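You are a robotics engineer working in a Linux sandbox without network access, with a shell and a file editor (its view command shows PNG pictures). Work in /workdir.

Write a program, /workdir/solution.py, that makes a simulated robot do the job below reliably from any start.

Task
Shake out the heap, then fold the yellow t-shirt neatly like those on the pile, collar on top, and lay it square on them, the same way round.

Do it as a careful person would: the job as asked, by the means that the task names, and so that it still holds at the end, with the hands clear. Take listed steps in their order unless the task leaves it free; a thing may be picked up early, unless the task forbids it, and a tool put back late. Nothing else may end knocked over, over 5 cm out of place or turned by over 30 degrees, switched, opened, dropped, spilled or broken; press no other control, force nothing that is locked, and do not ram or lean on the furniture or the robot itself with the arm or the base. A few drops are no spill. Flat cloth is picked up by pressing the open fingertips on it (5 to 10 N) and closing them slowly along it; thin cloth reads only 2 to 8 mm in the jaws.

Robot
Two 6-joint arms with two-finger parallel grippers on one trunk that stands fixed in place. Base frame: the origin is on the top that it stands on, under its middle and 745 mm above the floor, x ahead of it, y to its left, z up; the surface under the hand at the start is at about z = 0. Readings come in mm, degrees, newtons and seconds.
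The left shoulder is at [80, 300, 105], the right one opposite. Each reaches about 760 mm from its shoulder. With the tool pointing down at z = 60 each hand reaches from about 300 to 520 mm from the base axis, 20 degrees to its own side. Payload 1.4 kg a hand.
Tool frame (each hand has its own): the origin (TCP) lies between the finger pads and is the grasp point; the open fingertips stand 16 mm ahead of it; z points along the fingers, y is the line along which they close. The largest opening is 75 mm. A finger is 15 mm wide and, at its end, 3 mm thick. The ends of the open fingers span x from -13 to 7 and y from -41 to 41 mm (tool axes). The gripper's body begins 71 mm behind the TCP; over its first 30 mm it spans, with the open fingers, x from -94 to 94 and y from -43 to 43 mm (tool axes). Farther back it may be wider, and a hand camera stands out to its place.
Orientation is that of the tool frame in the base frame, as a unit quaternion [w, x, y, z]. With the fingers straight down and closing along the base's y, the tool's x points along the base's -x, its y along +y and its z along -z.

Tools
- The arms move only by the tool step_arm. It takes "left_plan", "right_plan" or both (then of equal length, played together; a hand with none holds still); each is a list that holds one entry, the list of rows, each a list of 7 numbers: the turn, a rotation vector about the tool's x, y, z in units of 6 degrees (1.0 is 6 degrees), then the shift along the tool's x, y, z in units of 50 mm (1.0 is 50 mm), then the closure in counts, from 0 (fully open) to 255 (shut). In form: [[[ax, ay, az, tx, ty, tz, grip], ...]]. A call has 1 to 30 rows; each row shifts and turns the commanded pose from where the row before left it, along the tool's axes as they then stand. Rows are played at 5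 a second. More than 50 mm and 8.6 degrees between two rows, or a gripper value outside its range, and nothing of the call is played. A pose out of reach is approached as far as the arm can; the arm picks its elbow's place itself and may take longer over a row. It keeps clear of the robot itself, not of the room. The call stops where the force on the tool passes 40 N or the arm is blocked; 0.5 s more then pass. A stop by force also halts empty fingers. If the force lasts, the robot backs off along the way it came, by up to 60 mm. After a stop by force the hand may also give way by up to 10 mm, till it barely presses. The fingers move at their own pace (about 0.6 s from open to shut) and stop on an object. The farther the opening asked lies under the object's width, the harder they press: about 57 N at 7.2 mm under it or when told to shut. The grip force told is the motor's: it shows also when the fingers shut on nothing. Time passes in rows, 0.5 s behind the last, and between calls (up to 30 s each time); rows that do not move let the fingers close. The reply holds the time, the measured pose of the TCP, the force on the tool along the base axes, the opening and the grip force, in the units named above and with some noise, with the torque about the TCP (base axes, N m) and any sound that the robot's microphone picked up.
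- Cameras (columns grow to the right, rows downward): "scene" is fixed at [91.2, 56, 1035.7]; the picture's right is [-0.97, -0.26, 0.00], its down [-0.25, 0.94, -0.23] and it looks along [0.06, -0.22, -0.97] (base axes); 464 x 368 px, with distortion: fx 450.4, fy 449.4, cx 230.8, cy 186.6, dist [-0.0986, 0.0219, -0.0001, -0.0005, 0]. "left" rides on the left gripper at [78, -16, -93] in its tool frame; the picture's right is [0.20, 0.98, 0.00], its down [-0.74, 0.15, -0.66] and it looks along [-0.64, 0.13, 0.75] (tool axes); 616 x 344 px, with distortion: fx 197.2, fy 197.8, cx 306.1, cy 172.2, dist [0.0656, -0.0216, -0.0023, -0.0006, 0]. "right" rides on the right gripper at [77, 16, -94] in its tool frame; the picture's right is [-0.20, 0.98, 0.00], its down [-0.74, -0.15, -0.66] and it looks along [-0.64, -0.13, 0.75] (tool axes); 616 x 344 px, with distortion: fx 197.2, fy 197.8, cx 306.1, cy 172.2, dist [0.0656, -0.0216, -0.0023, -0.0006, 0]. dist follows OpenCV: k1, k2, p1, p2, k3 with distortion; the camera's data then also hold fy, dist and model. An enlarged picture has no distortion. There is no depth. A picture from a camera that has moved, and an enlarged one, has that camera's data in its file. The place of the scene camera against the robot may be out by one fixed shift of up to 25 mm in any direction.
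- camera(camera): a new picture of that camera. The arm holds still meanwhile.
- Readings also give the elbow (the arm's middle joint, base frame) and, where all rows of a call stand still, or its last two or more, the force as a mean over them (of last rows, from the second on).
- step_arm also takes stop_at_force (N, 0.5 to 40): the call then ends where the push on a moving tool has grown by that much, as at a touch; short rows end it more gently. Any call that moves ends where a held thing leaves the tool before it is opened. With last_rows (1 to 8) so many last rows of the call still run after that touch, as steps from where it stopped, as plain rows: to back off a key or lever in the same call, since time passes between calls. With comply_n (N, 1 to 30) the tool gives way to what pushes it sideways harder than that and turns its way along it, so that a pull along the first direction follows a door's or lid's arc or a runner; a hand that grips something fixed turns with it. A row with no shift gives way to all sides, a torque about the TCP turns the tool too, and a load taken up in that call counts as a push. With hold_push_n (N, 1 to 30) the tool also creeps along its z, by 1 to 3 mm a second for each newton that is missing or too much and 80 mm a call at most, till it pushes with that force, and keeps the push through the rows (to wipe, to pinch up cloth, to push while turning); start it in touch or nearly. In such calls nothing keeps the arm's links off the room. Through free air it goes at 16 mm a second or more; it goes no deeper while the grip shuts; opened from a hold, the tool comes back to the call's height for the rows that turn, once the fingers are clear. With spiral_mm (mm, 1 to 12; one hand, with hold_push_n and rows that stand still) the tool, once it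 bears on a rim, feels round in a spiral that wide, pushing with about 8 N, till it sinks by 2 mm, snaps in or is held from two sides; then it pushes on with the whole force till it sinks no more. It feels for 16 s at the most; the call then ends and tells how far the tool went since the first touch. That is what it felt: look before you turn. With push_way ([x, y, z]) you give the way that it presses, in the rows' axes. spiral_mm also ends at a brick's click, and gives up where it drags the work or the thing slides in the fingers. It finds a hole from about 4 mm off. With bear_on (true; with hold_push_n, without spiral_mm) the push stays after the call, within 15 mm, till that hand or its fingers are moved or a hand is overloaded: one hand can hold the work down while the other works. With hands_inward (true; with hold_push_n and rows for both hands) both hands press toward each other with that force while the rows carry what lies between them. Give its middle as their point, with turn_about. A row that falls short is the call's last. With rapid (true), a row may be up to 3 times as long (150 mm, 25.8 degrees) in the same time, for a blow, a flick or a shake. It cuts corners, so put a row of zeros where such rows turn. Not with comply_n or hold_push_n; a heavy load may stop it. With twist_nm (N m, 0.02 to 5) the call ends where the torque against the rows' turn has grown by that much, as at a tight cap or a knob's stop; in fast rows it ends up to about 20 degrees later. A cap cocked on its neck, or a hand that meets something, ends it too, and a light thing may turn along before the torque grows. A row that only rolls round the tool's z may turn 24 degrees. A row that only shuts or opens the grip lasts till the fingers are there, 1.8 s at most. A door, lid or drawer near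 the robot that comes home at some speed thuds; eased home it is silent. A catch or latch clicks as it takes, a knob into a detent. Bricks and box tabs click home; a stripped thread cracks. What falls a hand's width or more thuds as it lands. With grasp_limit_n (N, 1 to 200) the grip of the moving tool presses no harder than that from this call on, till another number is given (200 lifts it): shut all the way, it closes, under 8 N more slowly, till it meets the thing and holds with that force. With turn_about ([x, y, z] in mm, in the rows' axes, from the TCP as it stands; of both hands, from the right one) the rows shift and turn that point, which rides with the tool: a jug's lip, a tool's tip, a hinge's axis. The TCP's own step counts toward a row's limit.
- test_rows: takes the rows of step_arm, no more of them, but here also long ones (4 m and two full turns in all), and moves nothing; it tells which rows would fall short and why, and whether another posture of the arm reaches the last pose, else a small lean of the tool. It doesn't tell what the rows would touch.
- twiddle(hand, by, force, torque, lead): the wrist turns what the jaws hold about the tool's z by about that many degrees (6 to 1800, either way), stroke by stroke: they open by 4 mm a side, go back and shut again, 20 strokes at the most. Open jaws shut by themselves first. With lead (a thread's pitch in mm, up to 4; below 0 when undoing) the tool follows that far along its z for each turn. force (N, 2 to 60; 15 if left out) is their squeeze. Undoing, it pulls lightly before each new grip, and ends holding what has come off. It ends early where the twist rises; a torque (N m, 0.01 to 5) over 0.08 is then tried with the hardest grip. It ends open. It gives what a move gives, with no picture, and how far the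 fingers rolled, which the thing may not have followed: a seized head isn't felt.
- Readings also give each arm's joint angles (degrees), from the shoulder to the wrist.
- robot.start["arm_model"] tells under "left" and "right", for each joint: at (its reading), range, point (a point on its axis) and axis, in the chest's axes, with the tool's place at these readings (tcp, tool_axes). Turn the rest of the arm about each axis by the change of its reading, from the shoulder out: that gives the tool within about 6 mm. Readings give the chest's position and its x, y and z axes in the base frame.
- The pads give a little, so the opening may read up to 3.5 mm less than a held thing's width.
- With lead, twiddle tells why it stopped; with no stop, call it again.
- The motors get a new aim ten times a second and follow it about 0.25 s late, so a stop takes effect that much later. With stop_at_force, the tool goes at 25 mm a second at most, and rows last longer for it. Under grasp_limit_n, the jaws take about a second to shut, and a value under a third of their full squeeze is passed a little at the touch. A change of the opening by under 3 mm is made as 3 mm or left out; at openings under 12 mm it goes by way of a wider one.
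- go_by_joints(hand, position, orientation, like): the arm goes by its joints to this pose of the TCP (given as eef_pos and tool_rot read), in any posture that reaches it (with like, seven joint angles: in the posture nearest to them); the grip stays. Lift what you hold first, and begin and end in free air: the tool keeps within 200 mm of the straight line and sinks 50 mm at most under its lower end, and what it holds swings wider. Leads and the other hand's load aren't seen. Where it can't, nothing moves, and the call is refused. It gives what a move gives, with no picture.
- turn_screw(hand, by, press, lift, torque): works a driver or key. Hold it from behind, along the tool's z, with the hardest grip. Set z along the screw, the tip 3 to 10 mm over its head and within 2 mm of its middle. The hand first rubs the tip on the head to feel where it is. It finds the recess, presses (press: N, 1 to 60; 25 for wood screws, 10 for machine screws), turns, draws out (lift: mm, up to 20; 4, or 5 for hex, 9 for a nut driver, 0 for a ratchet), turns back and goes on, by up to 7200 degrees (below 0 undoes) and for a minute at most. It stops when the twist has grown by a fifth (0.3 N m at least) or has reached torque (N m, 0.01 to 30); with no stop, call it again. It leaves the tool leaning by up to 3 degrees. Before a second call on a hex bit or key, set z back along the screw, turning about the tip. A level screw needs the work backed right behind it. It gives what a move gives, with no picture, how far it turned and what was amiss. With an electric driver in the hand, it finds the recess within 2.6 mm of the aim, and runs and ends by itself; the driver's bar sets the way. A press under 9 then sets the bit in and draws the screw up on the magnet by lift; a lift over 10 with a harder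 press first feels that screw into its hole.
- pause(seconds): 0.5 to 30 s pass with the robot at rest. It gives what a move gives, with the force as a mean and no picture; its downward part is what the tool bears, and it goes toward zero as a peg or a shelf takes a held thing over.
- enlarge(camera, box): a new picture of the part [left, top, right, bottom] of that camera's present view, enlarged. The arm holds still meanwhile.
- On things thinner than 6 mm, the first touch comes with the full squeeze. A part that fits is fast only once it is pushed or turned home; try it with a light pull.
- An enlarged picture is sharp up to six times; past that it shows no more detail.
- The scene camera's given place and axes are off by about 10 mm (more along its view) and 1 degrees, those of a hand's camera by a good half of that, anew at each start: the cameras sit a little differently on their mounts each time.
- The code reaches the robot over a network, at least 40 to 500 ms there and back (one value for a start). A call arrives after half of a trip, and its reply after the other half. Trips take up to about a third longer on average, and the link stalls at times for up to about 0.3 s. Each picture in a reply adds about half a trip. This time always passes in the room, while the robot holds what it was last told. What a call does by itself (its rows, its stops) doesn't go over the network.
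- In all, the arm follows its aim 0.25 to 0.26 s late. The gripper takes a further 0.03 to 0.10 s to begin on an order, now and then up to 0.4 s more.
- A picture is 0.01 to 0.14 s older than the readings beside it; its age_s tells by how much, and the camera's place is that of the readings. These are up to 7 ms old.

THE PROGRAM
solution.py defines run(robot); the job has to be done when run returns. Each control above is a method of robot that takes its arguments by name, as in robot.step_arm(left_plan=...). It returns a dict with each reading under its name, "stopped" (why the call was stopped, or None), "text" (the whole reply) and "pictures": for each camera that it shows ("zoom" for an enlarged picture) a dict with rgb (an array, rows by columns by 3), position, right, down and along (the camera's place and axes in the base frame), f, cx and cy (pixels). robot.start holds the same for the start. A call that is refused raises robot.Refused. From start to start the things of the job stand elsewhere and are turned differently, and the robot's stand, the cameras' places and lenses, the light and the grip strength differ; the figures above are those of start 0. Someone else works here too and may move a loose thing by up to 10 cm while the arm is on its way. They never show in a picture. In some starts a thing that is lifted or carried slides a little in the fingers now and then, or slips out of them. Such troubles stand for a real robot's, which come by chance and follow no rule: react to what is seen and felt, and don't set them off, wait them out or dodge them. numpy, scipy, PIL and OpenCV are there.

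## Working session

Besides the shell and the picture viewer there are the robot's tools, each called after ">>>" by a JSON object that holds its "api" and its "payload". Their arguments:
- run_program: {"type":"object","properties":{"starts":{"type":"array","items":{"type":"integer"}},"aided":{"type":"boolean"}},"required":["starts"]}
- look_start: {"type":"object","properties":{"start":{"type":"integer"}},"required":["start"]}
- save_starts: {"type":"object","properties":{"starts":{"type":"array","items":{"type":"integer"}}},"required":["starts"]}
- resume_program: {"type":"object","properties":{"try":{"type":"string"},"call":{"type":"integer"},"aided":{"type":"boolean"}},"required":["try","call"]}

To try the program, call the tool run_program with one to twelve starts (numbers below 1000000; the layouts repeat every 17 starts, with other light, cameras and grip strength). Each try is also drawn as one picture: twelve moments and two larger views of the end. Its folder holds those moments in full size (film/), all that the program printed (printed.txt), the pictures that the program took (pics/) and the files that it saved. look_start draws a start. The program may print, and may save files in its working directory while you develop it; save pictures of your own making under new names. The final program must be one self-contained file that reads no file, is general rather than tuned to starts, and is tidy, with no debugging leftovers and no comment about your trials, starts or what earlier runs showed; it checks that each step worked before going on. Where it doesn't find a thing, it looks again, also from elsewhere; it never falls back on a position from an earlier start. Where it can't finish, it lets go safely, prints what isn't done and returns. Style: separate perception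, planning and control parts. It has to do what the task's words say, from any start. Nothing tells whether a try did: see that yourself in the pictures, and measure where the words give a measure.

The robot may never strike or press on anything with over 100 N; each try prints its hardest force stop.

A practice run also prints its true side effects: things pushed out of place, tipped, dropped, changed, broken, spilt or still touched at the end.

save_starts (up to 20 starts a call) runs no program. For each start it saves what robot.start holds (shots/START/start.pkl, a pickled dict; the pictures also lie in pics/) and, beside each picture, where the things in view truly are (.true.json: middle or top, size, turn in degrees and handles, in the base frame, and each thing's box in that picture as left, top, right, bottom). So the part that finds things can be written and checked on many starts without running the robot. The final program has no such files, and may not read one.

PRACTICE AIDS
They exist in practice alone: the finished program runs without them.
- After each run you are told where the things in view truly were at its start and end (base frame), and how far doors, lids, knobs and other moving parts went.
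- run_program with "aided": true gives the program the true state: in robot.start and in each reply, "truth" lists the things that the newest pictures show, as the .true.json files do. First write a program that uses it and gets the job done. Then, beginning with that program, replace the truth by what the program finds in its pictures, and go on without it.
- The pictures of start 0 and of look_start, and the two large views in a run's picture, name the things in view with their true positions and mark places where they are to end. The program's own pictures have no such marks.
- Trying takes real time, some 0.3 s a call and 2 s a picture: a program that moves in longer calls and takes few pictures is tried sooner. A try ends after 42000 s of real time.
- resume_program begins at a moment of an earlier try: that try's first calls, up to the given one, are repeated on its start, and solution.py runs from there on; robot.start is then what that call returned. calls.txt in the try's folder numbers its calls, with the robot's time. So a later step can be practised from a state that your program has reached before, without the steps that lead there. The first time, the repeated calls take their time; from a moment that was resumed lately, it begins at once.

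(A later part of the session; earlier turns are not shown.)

```bash
cd /workdir && cat src/d_calib.py src/e_arms.py src/f_station.py
```

```text
from b_sight import *
from c_reach import *
# =============================================================================
# Perception: calibration of the arms and the scene camera
# =============================================================================

SHUT_FINGERS = np.array([(x, side * y, z) for side in (-1, 1) for x, y, z in
                         ((7, 2.0, 16), (-5, 2.0, 16), (7, 10.0, -14), (-35, 3.0, -14))])
OPEN_FINGERS = np.array([[7.0, -39.0, 16.0], [7.0, 39.0, 16.0]])


def find_fingertips(zoom, tcp, axes):
    """The pixel where the shut fingers end, found by their sharp outline near the expected place, or None."""
    expected = zoom.pixels(tcp + FINGERTIP * axes[:, 2])
    corners = zoom.pixels(tcp + SHUT_FINGERS @ axes.T) - expected
    hull = cv2.convexHull(corners.astype(np.float32), returnPoints=False).ravel()
    light = np.log(zoom.rgb.max(-1).astype(np.float32) + 10)
    slope = np.stack(np.gradient(cv2.GaussianBlur(light, (0, 0), 1.3) - cv2.GaussianBlur(light, (0, 0), 4.0))[::-1], -1)
    edges = []
    for ends in zip(hull, np.roll(hull, -1)):
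        front, rear = sorted(ends, key=lambda k: -SHUT_FINGERS[k, 2])
        edge = corners[rear] - corners[front]
        if SHUT_FINGERS[front, 2] > 0 and np.linalg.norm(edge) > 8:
            outward = turned(unit(edge), 90)
            outward *= np.sign(outward @ (corners[front] - corners.mean(0)))
            rise = np.pad(np.tanh(slope @ outward / 0.04), 250)
            lines = [250 + np.linspace(corners[front], corners[front] + turned(edge, swing), 12)[1:-1]
                     for swing in range(-9, 10, 3)]
            edges.append(np.max([np.mean([rise[v:v + zoom.size[1], u:u + zoom.size[0]] for u, v in line.round().astype(int)], 0)
                                 for line in lines], 0))
    score = np.mean(edges, 0) + np.min(edges, 0)
    distance = np.linalg.norm(np.stack(np.indices(score.shape)[::-1], -1) - expected, axis=-1)
    score[distance > 75 * zoom.focal[0] / np.linalg.norm(tcp - zoom.position)] = 0
    return np.array(np.unravel_index(score.argmax(), score.shape)[::-1], float) if score.max() > 1.05 else None


def find_own_fingertips(views):
    """The pixels where the open fingers end in their hand's pictures, in which they alone stay in place."""
    light = np.mean([np.log(cv2.GaussianBlur(view.rgb.max(-1).astype(np.float32), (0, 0), 0.7) + 10) for view in views], 0)
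    shade, pixels = light - ndimage.grey_closing(light, (1, 41)), []
    for u, v in views[0].pixels(OPEN_FINGERS).round().astype(int) - [40, 38]:
        window = shade[v:v + 85, u:u + 80]
        finger = largest_patch(window < np.percentile(window, 3) / 2)
        top = (finger.sum(1) >= 2).argmax()
        pixels.append([u + np.flatnonzero(finger[top]).mean(), v + top - 0.5])
    return np.array(pixels)


def find_edges(view, points, outward, fingertips):
    """Pixels on the shirt's edge near where these points of it should show, and which of them were clearly found."""
    expected = view.pixels(points)
    across = view.pixels(points + np.cross(outward, [0, 0, 1])) - expected
    across = turned(across, 90) / np.maximum(np.linalg.norm(across, axis=1, keepdims=True), 1e-6)
    across *= np.sign(dot(across, view.pixels(points + outward) - expected))[:, None]
    lines = (expected[:, None] + np.arange(-26, 26.5, 0.5)[:, None] * across[:, None]).astype(np.float32)
    rgb = cv2.remap(cv2.GaussianBlur(view.rgb, (0, 0), 0.8), lines, None, cv2.INTER_LINEAR).astype(float)
    tint = (rgb[..., :2].min(-1) - rgb[..., 2]) / (rgb.max(-1) + 20)
    rows, at = np.arange(len(points)), ndimage.gaussian_filter1d(tint, 2.5, axis=1, order=1)[:, 8:-8].argmin(1) + 8
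    pixels = lines[rows, at]
    aside, below = np.moveaxis(pixels[:, None] - fingertips, -1, 0)
    hidden = (below > -8).any(1) & (aside * [-1, 1] < 10 + 1.1 * np.maximum(below, 0)).all(1)
    within = ((pixels > 5) & (pixels < view.size - 6)).all(1) & view.shows(points)
    return pixels, within & ~hidden & (tint[rows, at + 8] < np.minimum(tint[rows, at - 8] - 0.12, 0.22))


def rotation(degrees):
    return cv2.Rodrigues(np.radians(degrees))[0]


def tempered(misses):
    """Misses scaled so that gross ones count for little."""
    return np.sign(misses) * 2 * np.sqrt(np.log1p(np.square(misses) / 4))


class Calibration:
    """The joints' offsets and the cameras' true places, fitted to all that has been seen and felt so far."""
    SPREAD = np.array([[1.5, 1.5, 1.5, 2.5, 2.5, 3.0]] * 2 + [[0.6] * 3 + [6.0] * 3] * 2 + [[1.0] * 3 + [18.0] * 3])

    def __init__(self, scene):
        self.eye = scene.position
        self.evidence = {hand: [] for hand in SIDE}
        self.adopt(np.zeros(self.SPREAD.size))

    def adopt(self, values):
        self.values, parts = values, values.reshape(5, 6) * self.SPREAD
        self.offsets = dict(zip(SIDE, np.radians(parts[:2])))
        self.mounts = {hand: (rotation(part[:3]), part[3:]) for hand, part in zip(SIDE, parts[2:4])}
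        self.scene_turn, self.true_eye = rotation(parts[4, :3]), self.eye + parts[4, 3:]

    def scene_view(self, picture):
        return View(picture, self.scene_turn, self.true_eye - self.scene_turn @ self.eye)

    def hand_view(self, picture, hand, tool):
        (tcp, axes), (turn, shift) = offset_tool(hand, *tool, self.offsets[hand]), self.mounts[hand]
        turn = axes @ turn @ tool[1].T
        return View(picture, turn, tcp + axes @ shift - turn @ tool[0])

    def add_sighting(self, hand, tool, ray):
        """The scene camera saw the shut fingertips along this ray."""
        ray = unit(ray) @ self.scene_turn
        self.evidence[hand].append((tool, lambda tcp, axes: tempered(
            np.cross(tcp + FINGERTIP * axes[:, 2] - self.true_eye, self.scene_turn @ ray) / 2.5)))

    def add_touch(self, hand, tool):
        """The shut fingertips were on the table."""
        self.evidence[hand].append((tool, lambda tcp, axes: tempered(
            tcp[2:] + FINGERTIP * axes[2, 2] - np.hypot(5.5 * axes[2, 0], 2.5 * axes[2, 1]))))

    def add_survey(self, hand, shots, points, outward):
        """The hand's camera took these (tool, picture) of its open fingers and of an edge that the scene camera mapped."""
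        own = [View(picture, axes.T, -axes.T @ tcp) for (tcp, axes), picture in shots]
        fingertips = find_own_fingertips(own)
        rays = own[0].rays(fingertips)
        self.evidence[hand].append((shots[0][0], lambda *_: tempered(
            np.cross((OPEN_FINGERS - self.mounts[hand][1]) @ self.mounts[hand][0] - own[0].position, rays).ravel())))
        self.fit()
        for (tool, picture), local in zip(shots, own):
            view = self.hand_view(picture, hand, tool)
            pixels, found = find_edges(view, points, outward, fingertips)
            found &= np.linalg.norm(points - view.position, axis=1) < 3 * view.position[2]
            if found.sum() > 8:
                self.add_edge(hand, tool, local.position, local.rays(pixels[found]), points[found], outward[found])

    def add_edge(self, hand, tool, camera, rays, points, outward):
        scene_rays = (points - self.true_eye) @ self.scene_turn

        def misses(tcp, axes):
            turn, shift = self.mounts[hand]
            eye, seen, mapped = tcp + axes @ (turn @ camera + shift), rays @ (axes @ turn).T, scene_rays @ self.scene_turn.T
            seen *= (points[:, 2:] - eye[2]) / seen[:, 2:]
            mapped *= (points[:, 2:] - self.true_eye[2]) / mapped[:, 2:]
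            distance = np.linalg.norm(seen, axis=1)
            doubt = (0.7 + distance / 200) * distance / eye[2]
            return tempered(dot(eye + seen - self.true_eye - mapped, outward) / doubt) * np.sqrt(12 / len(rays))

        self.evidence[hand].append((tool, misses))

    def fit(self):
        def residuals(values):
            self.adopt(values)
            found = [values]
            for hand, evidence in self.evidence.items():
                if evidence:
                    tools = offset_tool(hand, *map(np.array, zip(*(tool for tool, _ in evidence))), self.offsets[hand])
                    found += [misses(*tool) for (_, misses), *tool in zip(evidence, *tools)]
            return np.concatenate(found)

        self.adopt(least_squares(residuals, self.values, ftol=1e-4, max_nfev=40).x)
from c_reach import *
# =============================================================================
# Control: the arms
# =============================================================================

OPEN = 75.0


class Arms:
    """Keeps the commanded poses of both hands and plays planned paths."""

    def __init__(self, robot):
        self.robot = robot
        self.cell = Cell()
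        self.reading = robot.start
        self.aim = {hand: self.read(hand) for hand in SIDE}
        self.now = {hand: self.true_pose(hand, self.aim[hand], 0.0) for hand in SIDE}
        self.opening = {hand: OPEN for hand in SIDE}

    def read(self, hand):
        """The TCP and the tool's axes as the motors tell them."""
        return (np.array(self.reading[hand + "_eef_pos"]),
                Rotation.from_quat(self.reading[hand + "_tool_rot"], scalar_first=True).as_matrix())

    def true_pose(self, hand, tool, near_spin):
        return pose_from_axes(*offset_tool(hand, *tool, self.cell.offsets[hand]), near_spin)

    def measured(self, hand):
        return self.true_pose(hand, self.read(hand), self.now[hand][3])

    def set_offsets(self, offsets):
        self.cell.offsets = offsets
        self.now = {hand: self.true_pose(hand, self.aim[hand], self.now[hand][3]) for hand in SIDE}

    def gap(self, hand):
        return self.reading[hand + "_finger_gap"]

    def force(self, hand):
        return np.array(self.reading[hand + "_contact_force"])

    def move(self, keys, pace=70.0, firm=(), opening=None, turn_pace=20.0, **options):
        """Moves the hands through their key poses, `pace` mm a row."""
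        paths = self.cell.rows(self.now, keys, firm, pace, turn_pace)
        if paths is None:
            raise Setback(f"no clear path for the {' and '.join(keys)} hand")
        self.play(paths, opening, **options)

    def play(self, paths, opening=None, **options):
        """Plays paths that begin at the present poses; `opening` gives a hand one opening, or one a row."""
        count = len(next(iter(paths.values()))) - 1
        gaps = {hand: np.broadcast_to((opening or {}).get(hand, self.opening[hand]), count) for hand in paths}
        done, restarts = 0, 0
        while done < count:
            part = {hand: np.vstack([self.now[hand], path[done + 1:done + 25]]) for hand, path in paths.items()}
            played, trouble = self.send(part, {hand: gaps[hand][done:done + 24] for hand in paths}, options)
            done += played
            if trouble and "left the tool" in trouble and restarts < 5:
                restarts += 1
            elif trouble and "stop_at_force" in options:
                return
            elif trouble and "out of reach" in trouble and restarts < 5:
                restarts, done = restarts + 1, done + 1
            elif trouble:
                raise (Bumped if "force" in trouble else Setback)(trouble)

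    def send(self, paths, gaps, options):
        """One call of step_arm: gives the number of rows that were played in full, and what cut it short."""
        cuts = np.ceil(spacing(paths, 140.0, 18.0) * 0.8 + 1e-6)
        for path in paths.values():
            turns = Rotation.from_matrix(tool_axes(path))
            cuts = np.maximum.reduce([cuts, np.ceil(np.degrees((turns[:-1].inv() * turns[1:]).magnitude()) / 23.5),
                                      np.ceil(np.linalg.norm(np.diff(path[:, :3], axis=0), axis=1) / 140.0)])
        cuts = cuts[np.cumsum(cuts) <= 30]
        ticks = np.interp(np.arange(cuts.sum() + 1), np.r_[0, np.cumsum(cuts)], np.arange(len(cuts) + 1))
        rows, aims = {}, {}
        for hand, path in paths.items():
            path = resample(path, ticks)
            points, axes = offset_tool(hand, path[:, :3], tool_axes(path), -self.cell.offsets[hand])
            points[0], axes[0] = self.aim[hand]
            aims[hand], turns = (points[-1], axes[-1]), Rotation.from_matrix(axes)
            rows[hand] = np.c_[(turns[:-1].inv() * turns[1:]).as_rotvec(degrees=True) / 6.0,
                               turns[:-1].inv().apply(np.diff(points, axis=0)) / 50.0,
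                               np.round(255 * (1 - np.clip(gaps[hand][ticks[:-1].astype(int)] / OPEN, 0, 1)))]
        every = np.vstack(list(rows.values()))
        if np.linalg.norm(every[:, :3], axis=1).max() > 1.42 or np.linalg.norm(every[:, 3:6], axis=1).max() > 0.99:
            options = dict(options, rapid=True)
        self.reading = self.robot.step_arm(**{hand + "_plan": [part.tolist()] for hand, part in rows.items()}, **options)
        short = [line for line in self.reading["text"].splitlines() if "out of reach" in line]
        trouble = self.reading["stopped"] or (short[0] if short else None)
        played = len(cuts)
        if trouble:
            row = re.search(r"row (\d+)", trouble)
            played = int(ticks[min(int(row.group(1)), len(ticks) - 1) - 1]) if row else played - 1
        for hand, path in paths.items():
            self.aim[hand] = self.read(hand) if trouble else aims[hand]
            self.now[hand] = self.measured(hand) if trouble else path[played].copy()
            self.opening[hand] = float(gaps[hand][min(played, len(cuts) - 1)])
        return played, trouble

    def grip(self, opening, **options):
        self.play({hand: np.tile(self.now[hand], (2, 1)) for hand in opening}, opening, **options)

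    def settle(self, hand):
        """Sets the robot's aim to the pose kept here, from which it has crept while pushing."""
        tcp, axes = self.aim[hand]
        try:
            self.reading = self.robot.go_by_joints(
                hand=hand, position=tcp.tolist(), orientation=Rotation.from_matrix(axes).as_quat(scalar_first=True).tolist(),
                like=self.reading[hand + "_joint angles"])
        except self.robot.Refused as refusal:
            self.robot.note('refused', refusal)  # DEV
            self.aim[hand] = (self.read(hand)[0], axes)
            self.now[hand] = self.true_pose(hand, self.aim[hand], self.now[hand][3])
from d_calib import *
from e_arms import *
from i_plans import *
# =============================================================================
# Control: looking and calibrating
# =============================================================================

GLANCES = ((380, 320, 90, 40), (360, 310, 105, 45), (380, 280, 45, 20))
SPOTS = ((385, 250, None), (370, 250, -90), (460, 240, 0), (470, 180, None), (430, 110, 80), (480, -40, -40),
         (320, -130, 30), (270, 30, -20), (380, 20, -90))


def park_pose(hand):
    return pose([450.0, 310.0 * SIDE[hand]], 120.0, 0.0, 68.0)


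def showing_pose(cell, hand, tip, lean_bearing, camera, other):
    """A pose that shows the fingertips to the camera past the gripper's body, or None."""
    heading = bearing(tip[:2] - foot(hand))
    grid = np.array([(heading + spin, heading + way, size) for spin in range(-90, 91, 30) for way in range(-160, 161, 20)
                     for size in range(30, 81, 8)])
    poses = on_tips(np.c_[np.tile(tip, (len(grid), 1)), grid[:, 0], (grid[:, 2] * direction(grid[:, 1])).T])
    sight = np.einsum("nij,i->nj", tool_axes(poses), unit(camera - tip))
    clear = np.degrees(np.arccos(-sight[:, 2])) > np.where(sight[:, 0] < -0.2, 62, 50)
    lowest = (cell.obstacle(hand, poses)[0][:, 3:8, 2] - BALL_RADII[3:8]).min(1)
    fine = clear & (lowest > tip[2] + 25) & (cell.strain(hand, poses, other) < 0.5)
    fine &= cell.strain(hand, poses - 65 * UP, other) < 0.5
    cost = grid[:, 2] / 20 + abs(grid[:, 1] - heading - lean_bearing) / 50 + abs(grid[:, 0] - heading) / 120
    return poses[fine][cost[fine].argmin()] if fine.any() else None


class Station:
    """The robot's senses and its basic moves."""

    def __init__(self, robot):
        self.robot = robot
        self.arms = Arms(robot)
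        self.cell = self.arms.cell
        self.correction = (np.eye(3), np.zeros(3))

    def scene(self):
        return View(self.robot.camera(camera="scene")["pictures"]["scene"], *self.correction)

    def zoom(self, scene, middle, scale):
        half = scene.size / scale / 2
        middle = np.clip(middle, half, scene.size - half)
        box = [int(round(v)) for v in (*(middle - half), *(middle + half))]
        return View(self.robot.enlarge(camera="scene", box=box)["pictures"]["zoom"], *self.correction)

    def look(self, colour=yellow, z=4.0, scale=3.2):
        """The shirt of that colour as it lies at height z, from the scene picture and enlarged tiles of it."""
        scene = self.scene()
        pixels = scene.pixels(np.pad(Cloth(TableMap([scene], z), colour).outline, ((0, 0), (0, 1)), constant_values=z))
        low, high = np.maximum(pixels.min(0) - 6, 0), np.minimum(pixels.max(0) + 6, scene.size)
        counts = np.ceil((high - low) / (scene.size / scale - 3)).astype(int)
        tiles = [self.zoom(scene, low + (high - low) * (np.array(tile) + 0.5) / counts, scale) for tile in np.ndindex(*counts)]
        return Cloth(TableMap([scene, *tiles], z), colour)

    def hand_view(self, hand):
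        tcp, axes = self.arms.read(hand)
        true_tcp, true_axes = offset_tool(hand, tcp, axes, self.cell.offsets[hand])
        turn = true_axes @ axes.T
        return View(self.robot.camera(camera=hand)["pictures"][hand], turn, true_tcp - turn @ tcp)

    def spot_pile(self):
        """Glances to both sides with the hand cameras; gives the hand on the pile's side and about where the pile is."""
        for x, y, spin, way in GLANCES:
            self.travel({hand: np.array([x, y * side, 150, spin * side, *(60 * direction(way * side))])
                         for hand, side in SIDE.items()})
            found = {hand: pink_patch(self.hand_view(hand), PILE_TOP + 20) for hand in SIDE}
            self.robot.note('spotted', found)  # DEV
            hand = max(found, key=lambda hand: found[hand][0])
            if found[hand][0] > 3000:
                way = found[hand][1] - foot(hand)
                return hand, foot(hand) + np.clip(np.linalg.norm(way), 300, 400) * unit(way)
        raise Setback("the pile is nowhere to be seen")

    def travel(self, targets, height=130.0, opening=None):
        """Brings empty hands to new poses over the top of what lies on the table."""
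        legs = self.cell.route(self.arms.now, targets, height)
        if legs is None:
            raise Setback(f"no clear path for the {' and '.join(targets)} hand")
        for paths in legs:
            self.arms.play(paths, opening)

    def park(self, hands=tuple(SIDE)):
        away = {hand: park_pose(hand) for hand in hands if abs(self.arms.now[hand] - park_pose(hand)).max() > 25}
        if away:
            self.travel(away)

    def stand_clear(self, hand):
        """Takes both hands away from the pile while it stands before this one."""
        self.travel({hand: pose([300, 480 * SIDE[hand]], 170, 40 * SIDE[hand], 20), OTHER[hand]: park_pose(OTHER[hand])}, 170)

    def view_from_above(self, hand, point):
        for target in viewing_poses(self.cell, hand, point):
            if self.cell.route(self.arms.now, {hand: target}, 190):
                self.travel({hand: target}, 190, {hand: 0.0})
                return self.hand_view(hand)
        raise NoWay("the hand's camera cannot get over the pile")

    def touch_table(self, hand):
        """Lowers the shut fingers until they meet the table; gives the tool as the motors tell it there."""
        above = self.arms.now[hand] - (tips_of(self.arms.now[hand])[2] - 34) * UP
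        if self.arms.now[hand][2] > above[2] + 10:
            self.arms.move({hand: [above]}, pace=20.0, firm=[0])
        self.arms.play({hand: above - np.linspace(0, tips_of(above)[2] + 16, 12)[:, None] * UP}, stop_at_force=6)
        tcp, axes = self.arms.read(hand)
        felt = self.arms.reading["stopped"] and tcp[2] + FINGERTIP * axes[2, 2] < 30
        return (tcp, axes) if felt else None

    def calibrate(self, pile):
        """Shows the fingertips to the scene camera and touches the table with them, clear of shirt and pile."""
        self.park()
        scene = self.scene()
        cloth = Cloth(TableMap([scene]))
        sightings, touches = [], []
        for hand, side in SIDE.items():
            other = self.cell.obstacle(OTHER[hand], self.arms.now[OTHER[hand]])
            for x, y, way in SPOTS:
                spot = np.array([x, y * side])
                bare = lookup(cloth.inside, spot) < -85
                tip = np.array([*spot, (36.0 if way is None else 70.0) if bare else 150.0])
                if way is None:
                    target = on_tips(pose(spot, tip[2], bearing(spot - foot(hand)), 6.0)) if bare else None
                else:
                    target = showing_pose(self.cell, hand, tip, way * side, scene.position, other)
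                if target is None:
                    continue
                balls = self.cell.obstacle(hand, target)[0]
                over = np.maximum(lookup(cloth.inside, balls) + 30, PILE_RADIUS - np.linalg.norm(balls[:, :2] - pile, axis=1))
                if bare and ((balls[:, 2] - BALL_RADII < 100) & (over + BALL_RADII > 0))[:-1].any():
                    bare, tip[2], target = False, 150.0, target + (150.0 - tip[2]) * UP
                try:
                    self.travel({hand: target}, opening={hand: 0.0})
                    if way is not None and scene.shows(tip, 4):
                        tcp, axes = self.arms.read(hand)
                        zoom = self.zoom(scene, scene.pixels(tip), 4.5)
                        pixel = find_fingertips(zoom, tcp, axes)
                        self.robot.keep('tip', hand, zoom, (tcp, axes), pixel)  # DEV
                        if pixel is not None:
                            sightings.append((hand, (tcp, axes), zoom.rays(pixel)[0]))
                    tool = self.touch_table(hand) if bare else None
                    if tool is not None:
                        touches.append((hand, tool))
                except Setback:
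                    self.robot.note('calib setback', hand, x, y)  # DEV
                    continue
            self.park([hand])
        offsets, self.correction, misses = fit_calibration(scene, sightings, touches)
        self.robot.keep('calib', scene, sightings, touches)  # DEV
        self.robot.note('calib', len(sightings), len(touches), np.degrees(offsets['left']), np.degrees(offsets['right']), misses)  # DEV
        self.arms.set_offsets(offsets)
```

```bash
cd /workdir && cat src/i_plans.py
```

```text
from c_reach import *
from g_shirt import *
# =============================================================================
# Planning: grips, and the courses along which the cloth is carried
# =============================================================================
# A move is (grip, course); a course lists the fingertips' x, y and z and how far the cloth has been turned.

CORNER_INSET, OVERHANG, STROKE_ROOM = 20.0, 13.0, 25.0
TABLE_DEPTH = 480.0
V = dict(release='A', z=6)  # DEV
ARC = np.array([(0.08, 0.3), (0.3, 0.62), (0.5, 0.7), (0.7, 0.6), (0.92, 0.22), (1.0, 0.0)])


class Grip:
    """A pinch whose fingertips come down on both sides of `point` and meet there."""
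    sweep, dip = 0.0, 0.0

    def __init__(self, point, outward, opening=42.0, slack=(-45, 45)):
        self.point, self.outward, self.opening, self.slack = np.asarray(point, float), unit(outward), opening, slack

    def spins(self, hand):
        heading = bearing(self.point - foot(hand))
        return [heading + wrap(bearing(self.outward) + quarter - heading) for quarter in (90, -90)]

    def sense(self, spin):
        return np.sign(direction(spin + 90) @ self.outward)

    def choices(self, cell, hand, spin):
        return cell.choices(hand, np.array([*self.point, 0.0]), spin, self.slack, [-self.dip * self.sense(spin)],
                            sweep=self.sweep * self.sense(spin))

    def landing(self, closed):
        """The pose in which the open fingers come down, for the pose in which they end."""
        aside = self.sweep * self.sense(closed[3]) * direction(closed[3] + 90)
        return closed + np.r_[aside, self.sweep * np.radians(self.dip), np.zeros(3)]


class Scoop(Grip):
    """A grip that takes all layers at an edge: one finger holds them down, the other sweeps in along the table."""

    def __init__(self, edge, outward, layers=2, depth=33.0, slack=(-36, 36)):
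        super().__init__(edge - depth * unit(outward), outward, depth + 15.0, slack)
        self.sweep, self.dip = self.opening / 2, 1.2 * layers


def by_hand(grips):
    return dict(zip(SIDE, sorted(grips, key=lambda grip: -grip.point[1])))


def outer_grips(cloth):
    """Grips at the sharp tips that stick out farthest to the left and to the right."""
    tips = cloth.tips(45)
    tips = sorted(tips[:max(sum(share < 0.345 for _, _, share in tips), 2)], key=lambda tip: tip[0][1])
    return by_hand(Grip(point - 11 * outward, outward) for point, outward, _ in (tips[0], tips[-1]))


def hem_grips(cloth, frame):
    grips, tips = [], [tip[0] for tip in cloth.tips(25)]
    for side in (1, -1):
        corner, outward = frame.place([0, side * HALF_WIDTH]), frame.way([-1, side])
        near = [tip for tip in tips if np.linalg.norm(tip - corner) < 28]
        corner = near[0] if near else cloth.edge(corner, outward)
        down, aside = frame.way([-1, 0]), frame.way([0, side])
        flank = cloth.edge(corner - 22 * down, aside, 3.0)
        grips.append(Scoop(cloth.edge(flank - 12 * aside, down, 3.0), down, 2, 18.0, (9 * side, -27 * side)))
    return by_hand(grips)


def fold_line_grips(cloth, frame, side, inset):
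    """Grips at the hem and at the shoulder, on the line along which that side is folded."""
    up = frame.way([1, 0])
    hem = cloth.edge(frame.place([0, side * (SIDE_FOLD - 2)]), -up, 3.0)
    shoulder = cloth.edge(frame.place([407, side * (SIDE_FOLD + 10)]), up, 3.0)
    return Scoop(hem, -up, 2, 20.0), Grip(shoulder - inset * up, frame.way([-0.35, side]))


def fold_over(grip, target, z):
    """The move that carries a grip over the line halfway to its target."""
    share, rise = ARC.T[:, :, None]
    way = target - grip.point
    return grip, np.hstack([grip.point + share * way, rise * np.linalg.norm(way) / 2 + share * z, 0 * share])


def side_fold(cloth, frame, side):
    """The moves that fold in what lies beyond one side's fold line, at the sleeve and nearest to the hem."""
    (u, v), outward, moves = (frame.local(cloth.outline) * [1, side]).T, frame.way([0, side]), []
    for upper in (True, False):
        zone = u > CROSS_FOLD + 15 if upper else u < CROSS_FOLD - 45
        reach = v[zone].max(initial=0)
        overhang = reach - SIDE_FOLD
        if overhang > (OVERHANG if upper else OVERHANG / 2):
            tip = u[zone & (v > reach - min(40, 0.4 * overhang))]
            at = (tip.min() + tip.max()) / 2
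            edge = cloth.edge(frame.place([at if upper else min(at, tip.min() + 22), side * reach]), outward)
            grip = Scoop(edge, outward, 2, np.clip(0.33 * overhang, 18, 24))
            held = frame.local(grip.point)
            line = min(SIDE_FOLD + 2, side * held[1] - 18) if upper else SIDE_FOLD - 6
            moves.append(fold_over(grip, frame.place([held[0], 2 * side * line - held[1]]), 13.0))
    return moves


def end_grips(cloth, frame, end, way, layers, depth, slack):
    """Grips at both corners of the folded shirt's end that lies at about u = `end` and faces `way` (1, -1) along u."""
    grips, outward = [], frame.way([way, 0])
    for side in (1, -1):
        flank = frame.local(cloth.edge(frame.place([end - 35 * way, side * SIDE_FOLD]), frame.way([0, side])))[1]
        v = side * (np.clip(side * flank, SIDE_FOLD - 12, SIDE_FOLD + 12) - CORNER_INSET)
        grips.append(Scoop(cloth.edge(frame.place([end, v]), outward), outward, layers, depth, side * way * np.array([-27, slack])))
    return grips


def cross_fold(cloth, frame, drag):
    """The moves that lay the hem over to the shoulders; lifting it high first draws the shirt nearer by about `drag`."""
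    grips, moves = end_grips(cloth, frame, 0.0, -1, 4, 24.0, 63), []
    held = frame.local([grip.point for grip in grips])
    for grip, (u, v) in zip(grips, held):
        target = np.array([SHOULDER - u, 1.04 * (v - held[:, 1].mean())])
        course = fold_over(grip, frame.place(target), 19.0)[1]
        if drag:
            top = np.interp(drag, [0, 30, 85, 130], [120, 150, 200, 235])
            lift = [(*frame.place([u + ahead, v]), share * top, 0) for ahead, share in ((14, 0.35), (26, 0.7), (34, 1.0))]
            course = np.vstack([lift, course[2:] - [*(drag * frame.way([1, 0])), 0, 0]])
        moves.append((grip, course))
    return moves


def stacking(cloth, frame, pile):
    """The moves that lift the folded shirt by its shoulders and hem and lay it on the pile, its other face up."""
    grips = end_grips(cloth, frame, SHOULDER, 1, 7, V['depth'], 45)
    held = frame.local([grip.point for grip in grips])
    middle, turn = held.mean(0), wrap(pile.heading + 180 - frame.heading)
    lift = [(*frame.place(middle - [back, 0]), z, 0) for back, z in ((8, 35), (55, 125), (90, 255))]
    lay = [(*pile.place([middle[0] - 4 - back, 0]), PILE_TOP + z, turn)
           for back, z in ((205, 205), (200, 160), (125, 105), (50, 52), (0, 22))]
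    course = np.vstack([lift, np.linspace(lift[-1], lay[0], 5)[1:-1], lay])
    return [(grip, course + [(*turned([0, 1.02 * (v - middle[1])], frame.heading + angle), 0, 0) for angle in course[:, 3]])
            for grip, (_, v) in zip(grips, held)]


def sequence(*stages):
    return {hand: [stage[hand] for stage in stages] for hand in stages[0]}


def pinches(cell, now, grips):
    """For each way round of the hands, the poses in which they can make their grips, as (cost, poses), cheapest first."""
    ways = [[(hand, grip.choices(cell, hand, spin)) for spin in grip.spins(hand)] for hand, grip in grips.items()]
    return [cell.matches(dict(choices), now) for choices in itertools.product(*ways)]


def along_course(hand, closed, end, course):
    """Poses along a course, changing evenly from the one at the pinch to the one at its end."""
    travel = np.cumsum(np.linalg.norm(np.diff(np.vstack([closed[:3], course[:, :3]]), axis=0), axis=1))
    total, poses = course[-1, 3], []
    for (*point, turn), share in zip(course[:-1], travel / travel[-1]):
        heading = bearing(point[:2] - foot(hand))
        spin = (1 - share) * (closed[3] + turn) + share * (end[3] + turn - total)
        lean = (1 - share) * turned(closed[4:], turn) + share * turned(end[4:], turn - total)
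        poses.append([*point, np.clip(spin, heading - 104, heading + 104), *lean])
    return np.vstack([on_tips(poses), end])


def carries(cell, now, moves, pace):
    """Ways to make one move, or two at once, best first, as (grips, poses at the pinch, paths, courses) by hand."""
    options = []
    for hands in itertools.permutations(SIDE, len(moves)):
        grips, courses = (dict(zip(hands, part)) for part in zip(*moves))
        for found in pinches(cell, now, grips):
            for cost, closed in found[:21:20]:
                choices = {}
                for hand, (*tip, turn) in ((hand, courses[hand][-1]) for hand in hands):
                    sense = grips[hand].sense(closed[hand][3])
                    cants = sense * np.array([20, 0, -18, -36])
                    choices[hand] = cell.choices(hand, np.array(tip), closed[hand][3] + turn, (-27, 27), cants,
                                                 20 * turned(grips[hand].outward, turn), -sense * STROKE_ROOM)
                options += [(cost + more, grips, courses, closed, end) for more, end in cell.matches(choices, now)[:1]]
    for cost, grips, courses, closed, end in sorted(options, key=lambda option: option[0])[:4]:
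        keys = {hand: along_course(hand, closed[hand], end[hand], courses[hand]) for hand in grips}
        paths = cell.rows({**now, **closed}, keys, [-1], pace, 15)
        cell.last_cost = cost  # DEV
        if paths:
            yield grips, closed, paths, courses


# =============================================================================
# Planning: holding the shirt up and laying it out
# =============================================================================

HANG_HEIGHT = 455.0


class Lay(NamedTuple):
    """How cloth that hangs `length` from the hands is laid out; y and slant count towards the pile's side."""
    length: float
    x: float
    y: float
    stroke: float
    slant: float = 0.0
    shakes: int = 0
    sweep: float = 50.0
    pace: float = 55.0
    widest: float = 0.0


BY_CUFFS = Lay(280, 220, 20, stroke=120, shakes=2, pace=70, widest=490)
BY_HEM = Lay(400, 175, 0, stroke=170, slant=5.0)
BY_SIDE = Lay(228, 240, 12, stroke=150, sweep=140)


def holding(hand, xy, z, spin, under_shelf):
    """A pose for holding cloth: the higher and farther out it is, the more the tool leans."""
    heading, radius = bearing(xy - foot(hand)), np.linalg.norm(xy - foot(hand))
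    lean = np.interp(z, [0, 140, 330, 460], [np.interp(radius, [160, 280, 520, 650], [-12, 16, 16, 45]), 45, 85, 100])
    if under_shelf:
        heading = np.interp(z, [200, 400], [heading, SIDE[hand] * np.interp(xy[1] * SIDE[hand], [-50, 120], [-15, 20])])
    roll = np.interp(z, [100, 350], [100, 70])
    return on_tips([*xy, z, heading + np.clip(spin - heading, -roll, roll), *(lean * direction(heading))])


class Hang:
    """Both hands holding the cloth, their fingertips `span` apart."""

    def __init__(self, cell, span, spins):
        self.cell, self.span, self.spins = cell, span, spins

    def pair(self, middle, z, turn=0.0):
        return {hand: holding(hand, middle + side * self.span / 2 * direction(90 + turn), z, self.spins[hand] + turn,
                              side != self.cell.open_side) for hand, side in SIDE.items()}

    def aside(self, widest=0.0):
        """The y of the hands' middle that keeps them from under the shelf."""
        return self.cell.open_side * max(widest / 2 - 118, self.span / 2 - 110)

    def aloft(self, x, z, widest=0.0):
        return self.pair([x, self.aside(widest)], z)

    def laying(self, now, lay):
        """Paths that shake the cloth, lower its edge to the table, and lay it out by drawing the hands back."""
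        side = self.cell.open_side
        shaking = [self.aloft(575, z) for z in (max(lay.length, 370), 460) * lay.shakes]
        for more, inward in ((0, 0), (15, 0), (15, 15), (30, 15), (50, 25), (80, 35)):
            x, stages = lay.x + more, []
            for ahead, z in ((620, max(lay.length + 35, 400)), (620, lay.length + 14), (620 - lay.sweep, lay.length - 18),
                             (min(x + 200, 600 - lay.sweep), 158), (x + 55, 42), (x, V['z'])):
                y = lay.y - inward + (ahead - x) * np.tan(np.radians(lay.slant))
                stages.append(self.pair([ahead, side * (max(y, side * self.aside()) if z > 295 else y)], z, side * lay.slant))
            paths = self.cell.rows(now, sequence(*shaking, *stages), (), [120] * len(shaking) + [25, 40, 35] + [lay.pace] * 3, 24)
            if paths:
                return paths
        raise Setback("no way to lay the shirt down")


def lifts(cell, now, grips, widest):
    """Ways to hold the cloth up by two grips, best first, as (grips, poses at the pinch, paths, hang)."""
    between = grips["left"].point - grips["right"].point
    middle, turn = grips["left"].point - between / 2, wrap(90 - bearing(between))
    options = []
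    for found in pinches(cell, now, grips):
        ranked = []
        for cost, closed in found:
            spins = {hand: np.clip(closed[hand][3] + turn, -35 * side - 85, -35 * side + 85) for hand, side in SIDE.items()}
            ranked.append((cost + sum(((spins[hand] - closed[hand][3] - turn) / 60)**2 for hand in SIDE), closed, spins))
        options += sorted(ranked, key=lambda option: option[0])[:25:8]
    for _, closed, spins in sorted(options, key=lambda option: option[0])[:8]:
        hang = Hang(cell, max(np.linalg.norm(between) + (-15 if widest else 16), 180), spins)
        raised = {hand: p + 55 * UP for hand, p in closed.items()}
        for x, z in ((480, 255), (410, 145)):
            places = np.linspace([*middle, 55, -turn], [x, middle[1] / 2, z, -turn / 3], 2 + int(abs(turn) / 40))[1:]
            stages = [hang.pair(place[:2], *place[2:]) for place in places]
            paths = cell.rows(closed, sequence(raised, *stages, hang.aloft(535, 330), hang.aloft(565, HANG_HEIGHT, widest)),
                              (), 85, 22)
            if paths:
                yield grips, closed, paths, hang


# =============================================================================
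# Planning: looking at the pile and sliding it
# =============================================================================

PILE_RADIUS, BOARD = 150.0, np.array([270.0, 220.0])


def viewing_poses(cell, hand, point):
    """Poses in which the hand's camera has the whole pile in view beyond the fingertips, the steepest view first."""
    heading = bearing(point - foot(hand))
    grid = np.reshape(np.meshgrid(range(-150, 101, 50), range(-150, 151, 50), (230, 290, 350), range(-90, 91, 45),
                                  range(0, 61, 15), range(-30, 31, 15)), (6, -1)).T
    poses = np.c_[point + turned(grid[:, :2], heading), grid[:, 2], heading + grid[:, 3], turned(grid[:, 4:], heading)]
    poses = poses[cell.strain(hand, poses) < 0.2]
    rim = np.c_[point + PILE_RADIUS * direction(np.arange(0, 360, 45)).T, np.full(8, PILE_TOP)]
    sights = rim - cell.obstacle(hand, poses)[0][:, None, CAMERA_BALL]
    x, y, z = np.moveaxis(sights @ tool_axes(poses), -1, 0)
    down, aside = np.degrees(np.arctan2(0.2 * SIDE[hand] * y - x, z)), np.degrees(np.arctan2(abs(y), np.hypot(x, z)))
    beyond = np.maximum.reduce([2 * (2 - down), down - 42, aside - 44, 0 * down]).max(1)
    middle = sights.mean(1)
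    return poses[np.argsort(np.hypot(*middle[:, :2].T) / -middle[:, 2] + beyond / 8)][:30:3]


def pile_places(cloth, frame, home):
    """Places beside the folded shirt to which the pile could be slid, best first."""
    side = np.sign(home.origin[1])
    heading = home.heading - wrap(home.heading, 180) + 4
    corners = FOLDED_MIDDLE + BOARD / 2 * [[1, 1], [1, -1], [-1, 1], [-1, -1]]
    for turn, x, room in itertools.product((0, 15, -15), (375, 400, 345), (25, 60)):
        edge = (cloth.outline[:, 1] * side).max() - (Frame([x, 0], heading + turn, FOLDED_MIDDLE).place(corners)[:, 1] * side).min()
        yield Frame([x, side * (edge + room)], heading + turn, FOLDED_MIDDLE)


def sliding(cell, hand, start, goal, z):
    """Poses that press on the pile's middle and take it from one frame to another, round the front of the arm's foot."""
    first, last = start.place(FOLDED_MIDDLE), goal.place(FOLDED_MIDDLE)
    outer = max(first, last, key=lambda point: abs(point[1]))
    corner = [np.clip(290.0, outer[0], max(first[0], last[0])), outer[1]]
    travel = np.r_[0, np.cumsum(np.linalg.norm(np.diff([first, corner, last], axis=0), axis=1) + 1e-6)]
    shares = np.linspace(0, 1, 2 + int(travel[-1] / 45))
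    points = resample(np.array([first, corner, last]), np.interp(shares * travel[-1], travel, range(3)))
    turn, options = wrap(goal.heading - start.heading), []
    for spin in bearing(points.mean(0) - foot(hand)) + np.arange(-60, 61, 30):
        found = [cell.choices(hand, np.array([*point, z]), spin + (share - 0.5) * turn) for point, share in zip(points, shares)]
        if all(len(poses) for poses, _ in found):
            options.append((sum(costs[0] for _, costs in found), np.array([poses[0, 0] for poses, _ in found])))
    if not options:
        raise Setback("no way to slide the pile")
    keys = min(options, key=lambda option: option[0])[1]
    rows = np.r_[0, np.cumsum(spacing({hand: keys}, 22.0, 6.0) + 1e-6)]
    ticks = np.r_[0.0, 0.08, 0.16, 0.28, 0.5, np.linspace(min(1, rows[-1]), rows[-1], 1 + int(rows[-1]))]
    return resample(keys, np.interp(ticks, rows, range(len(keys))))
```

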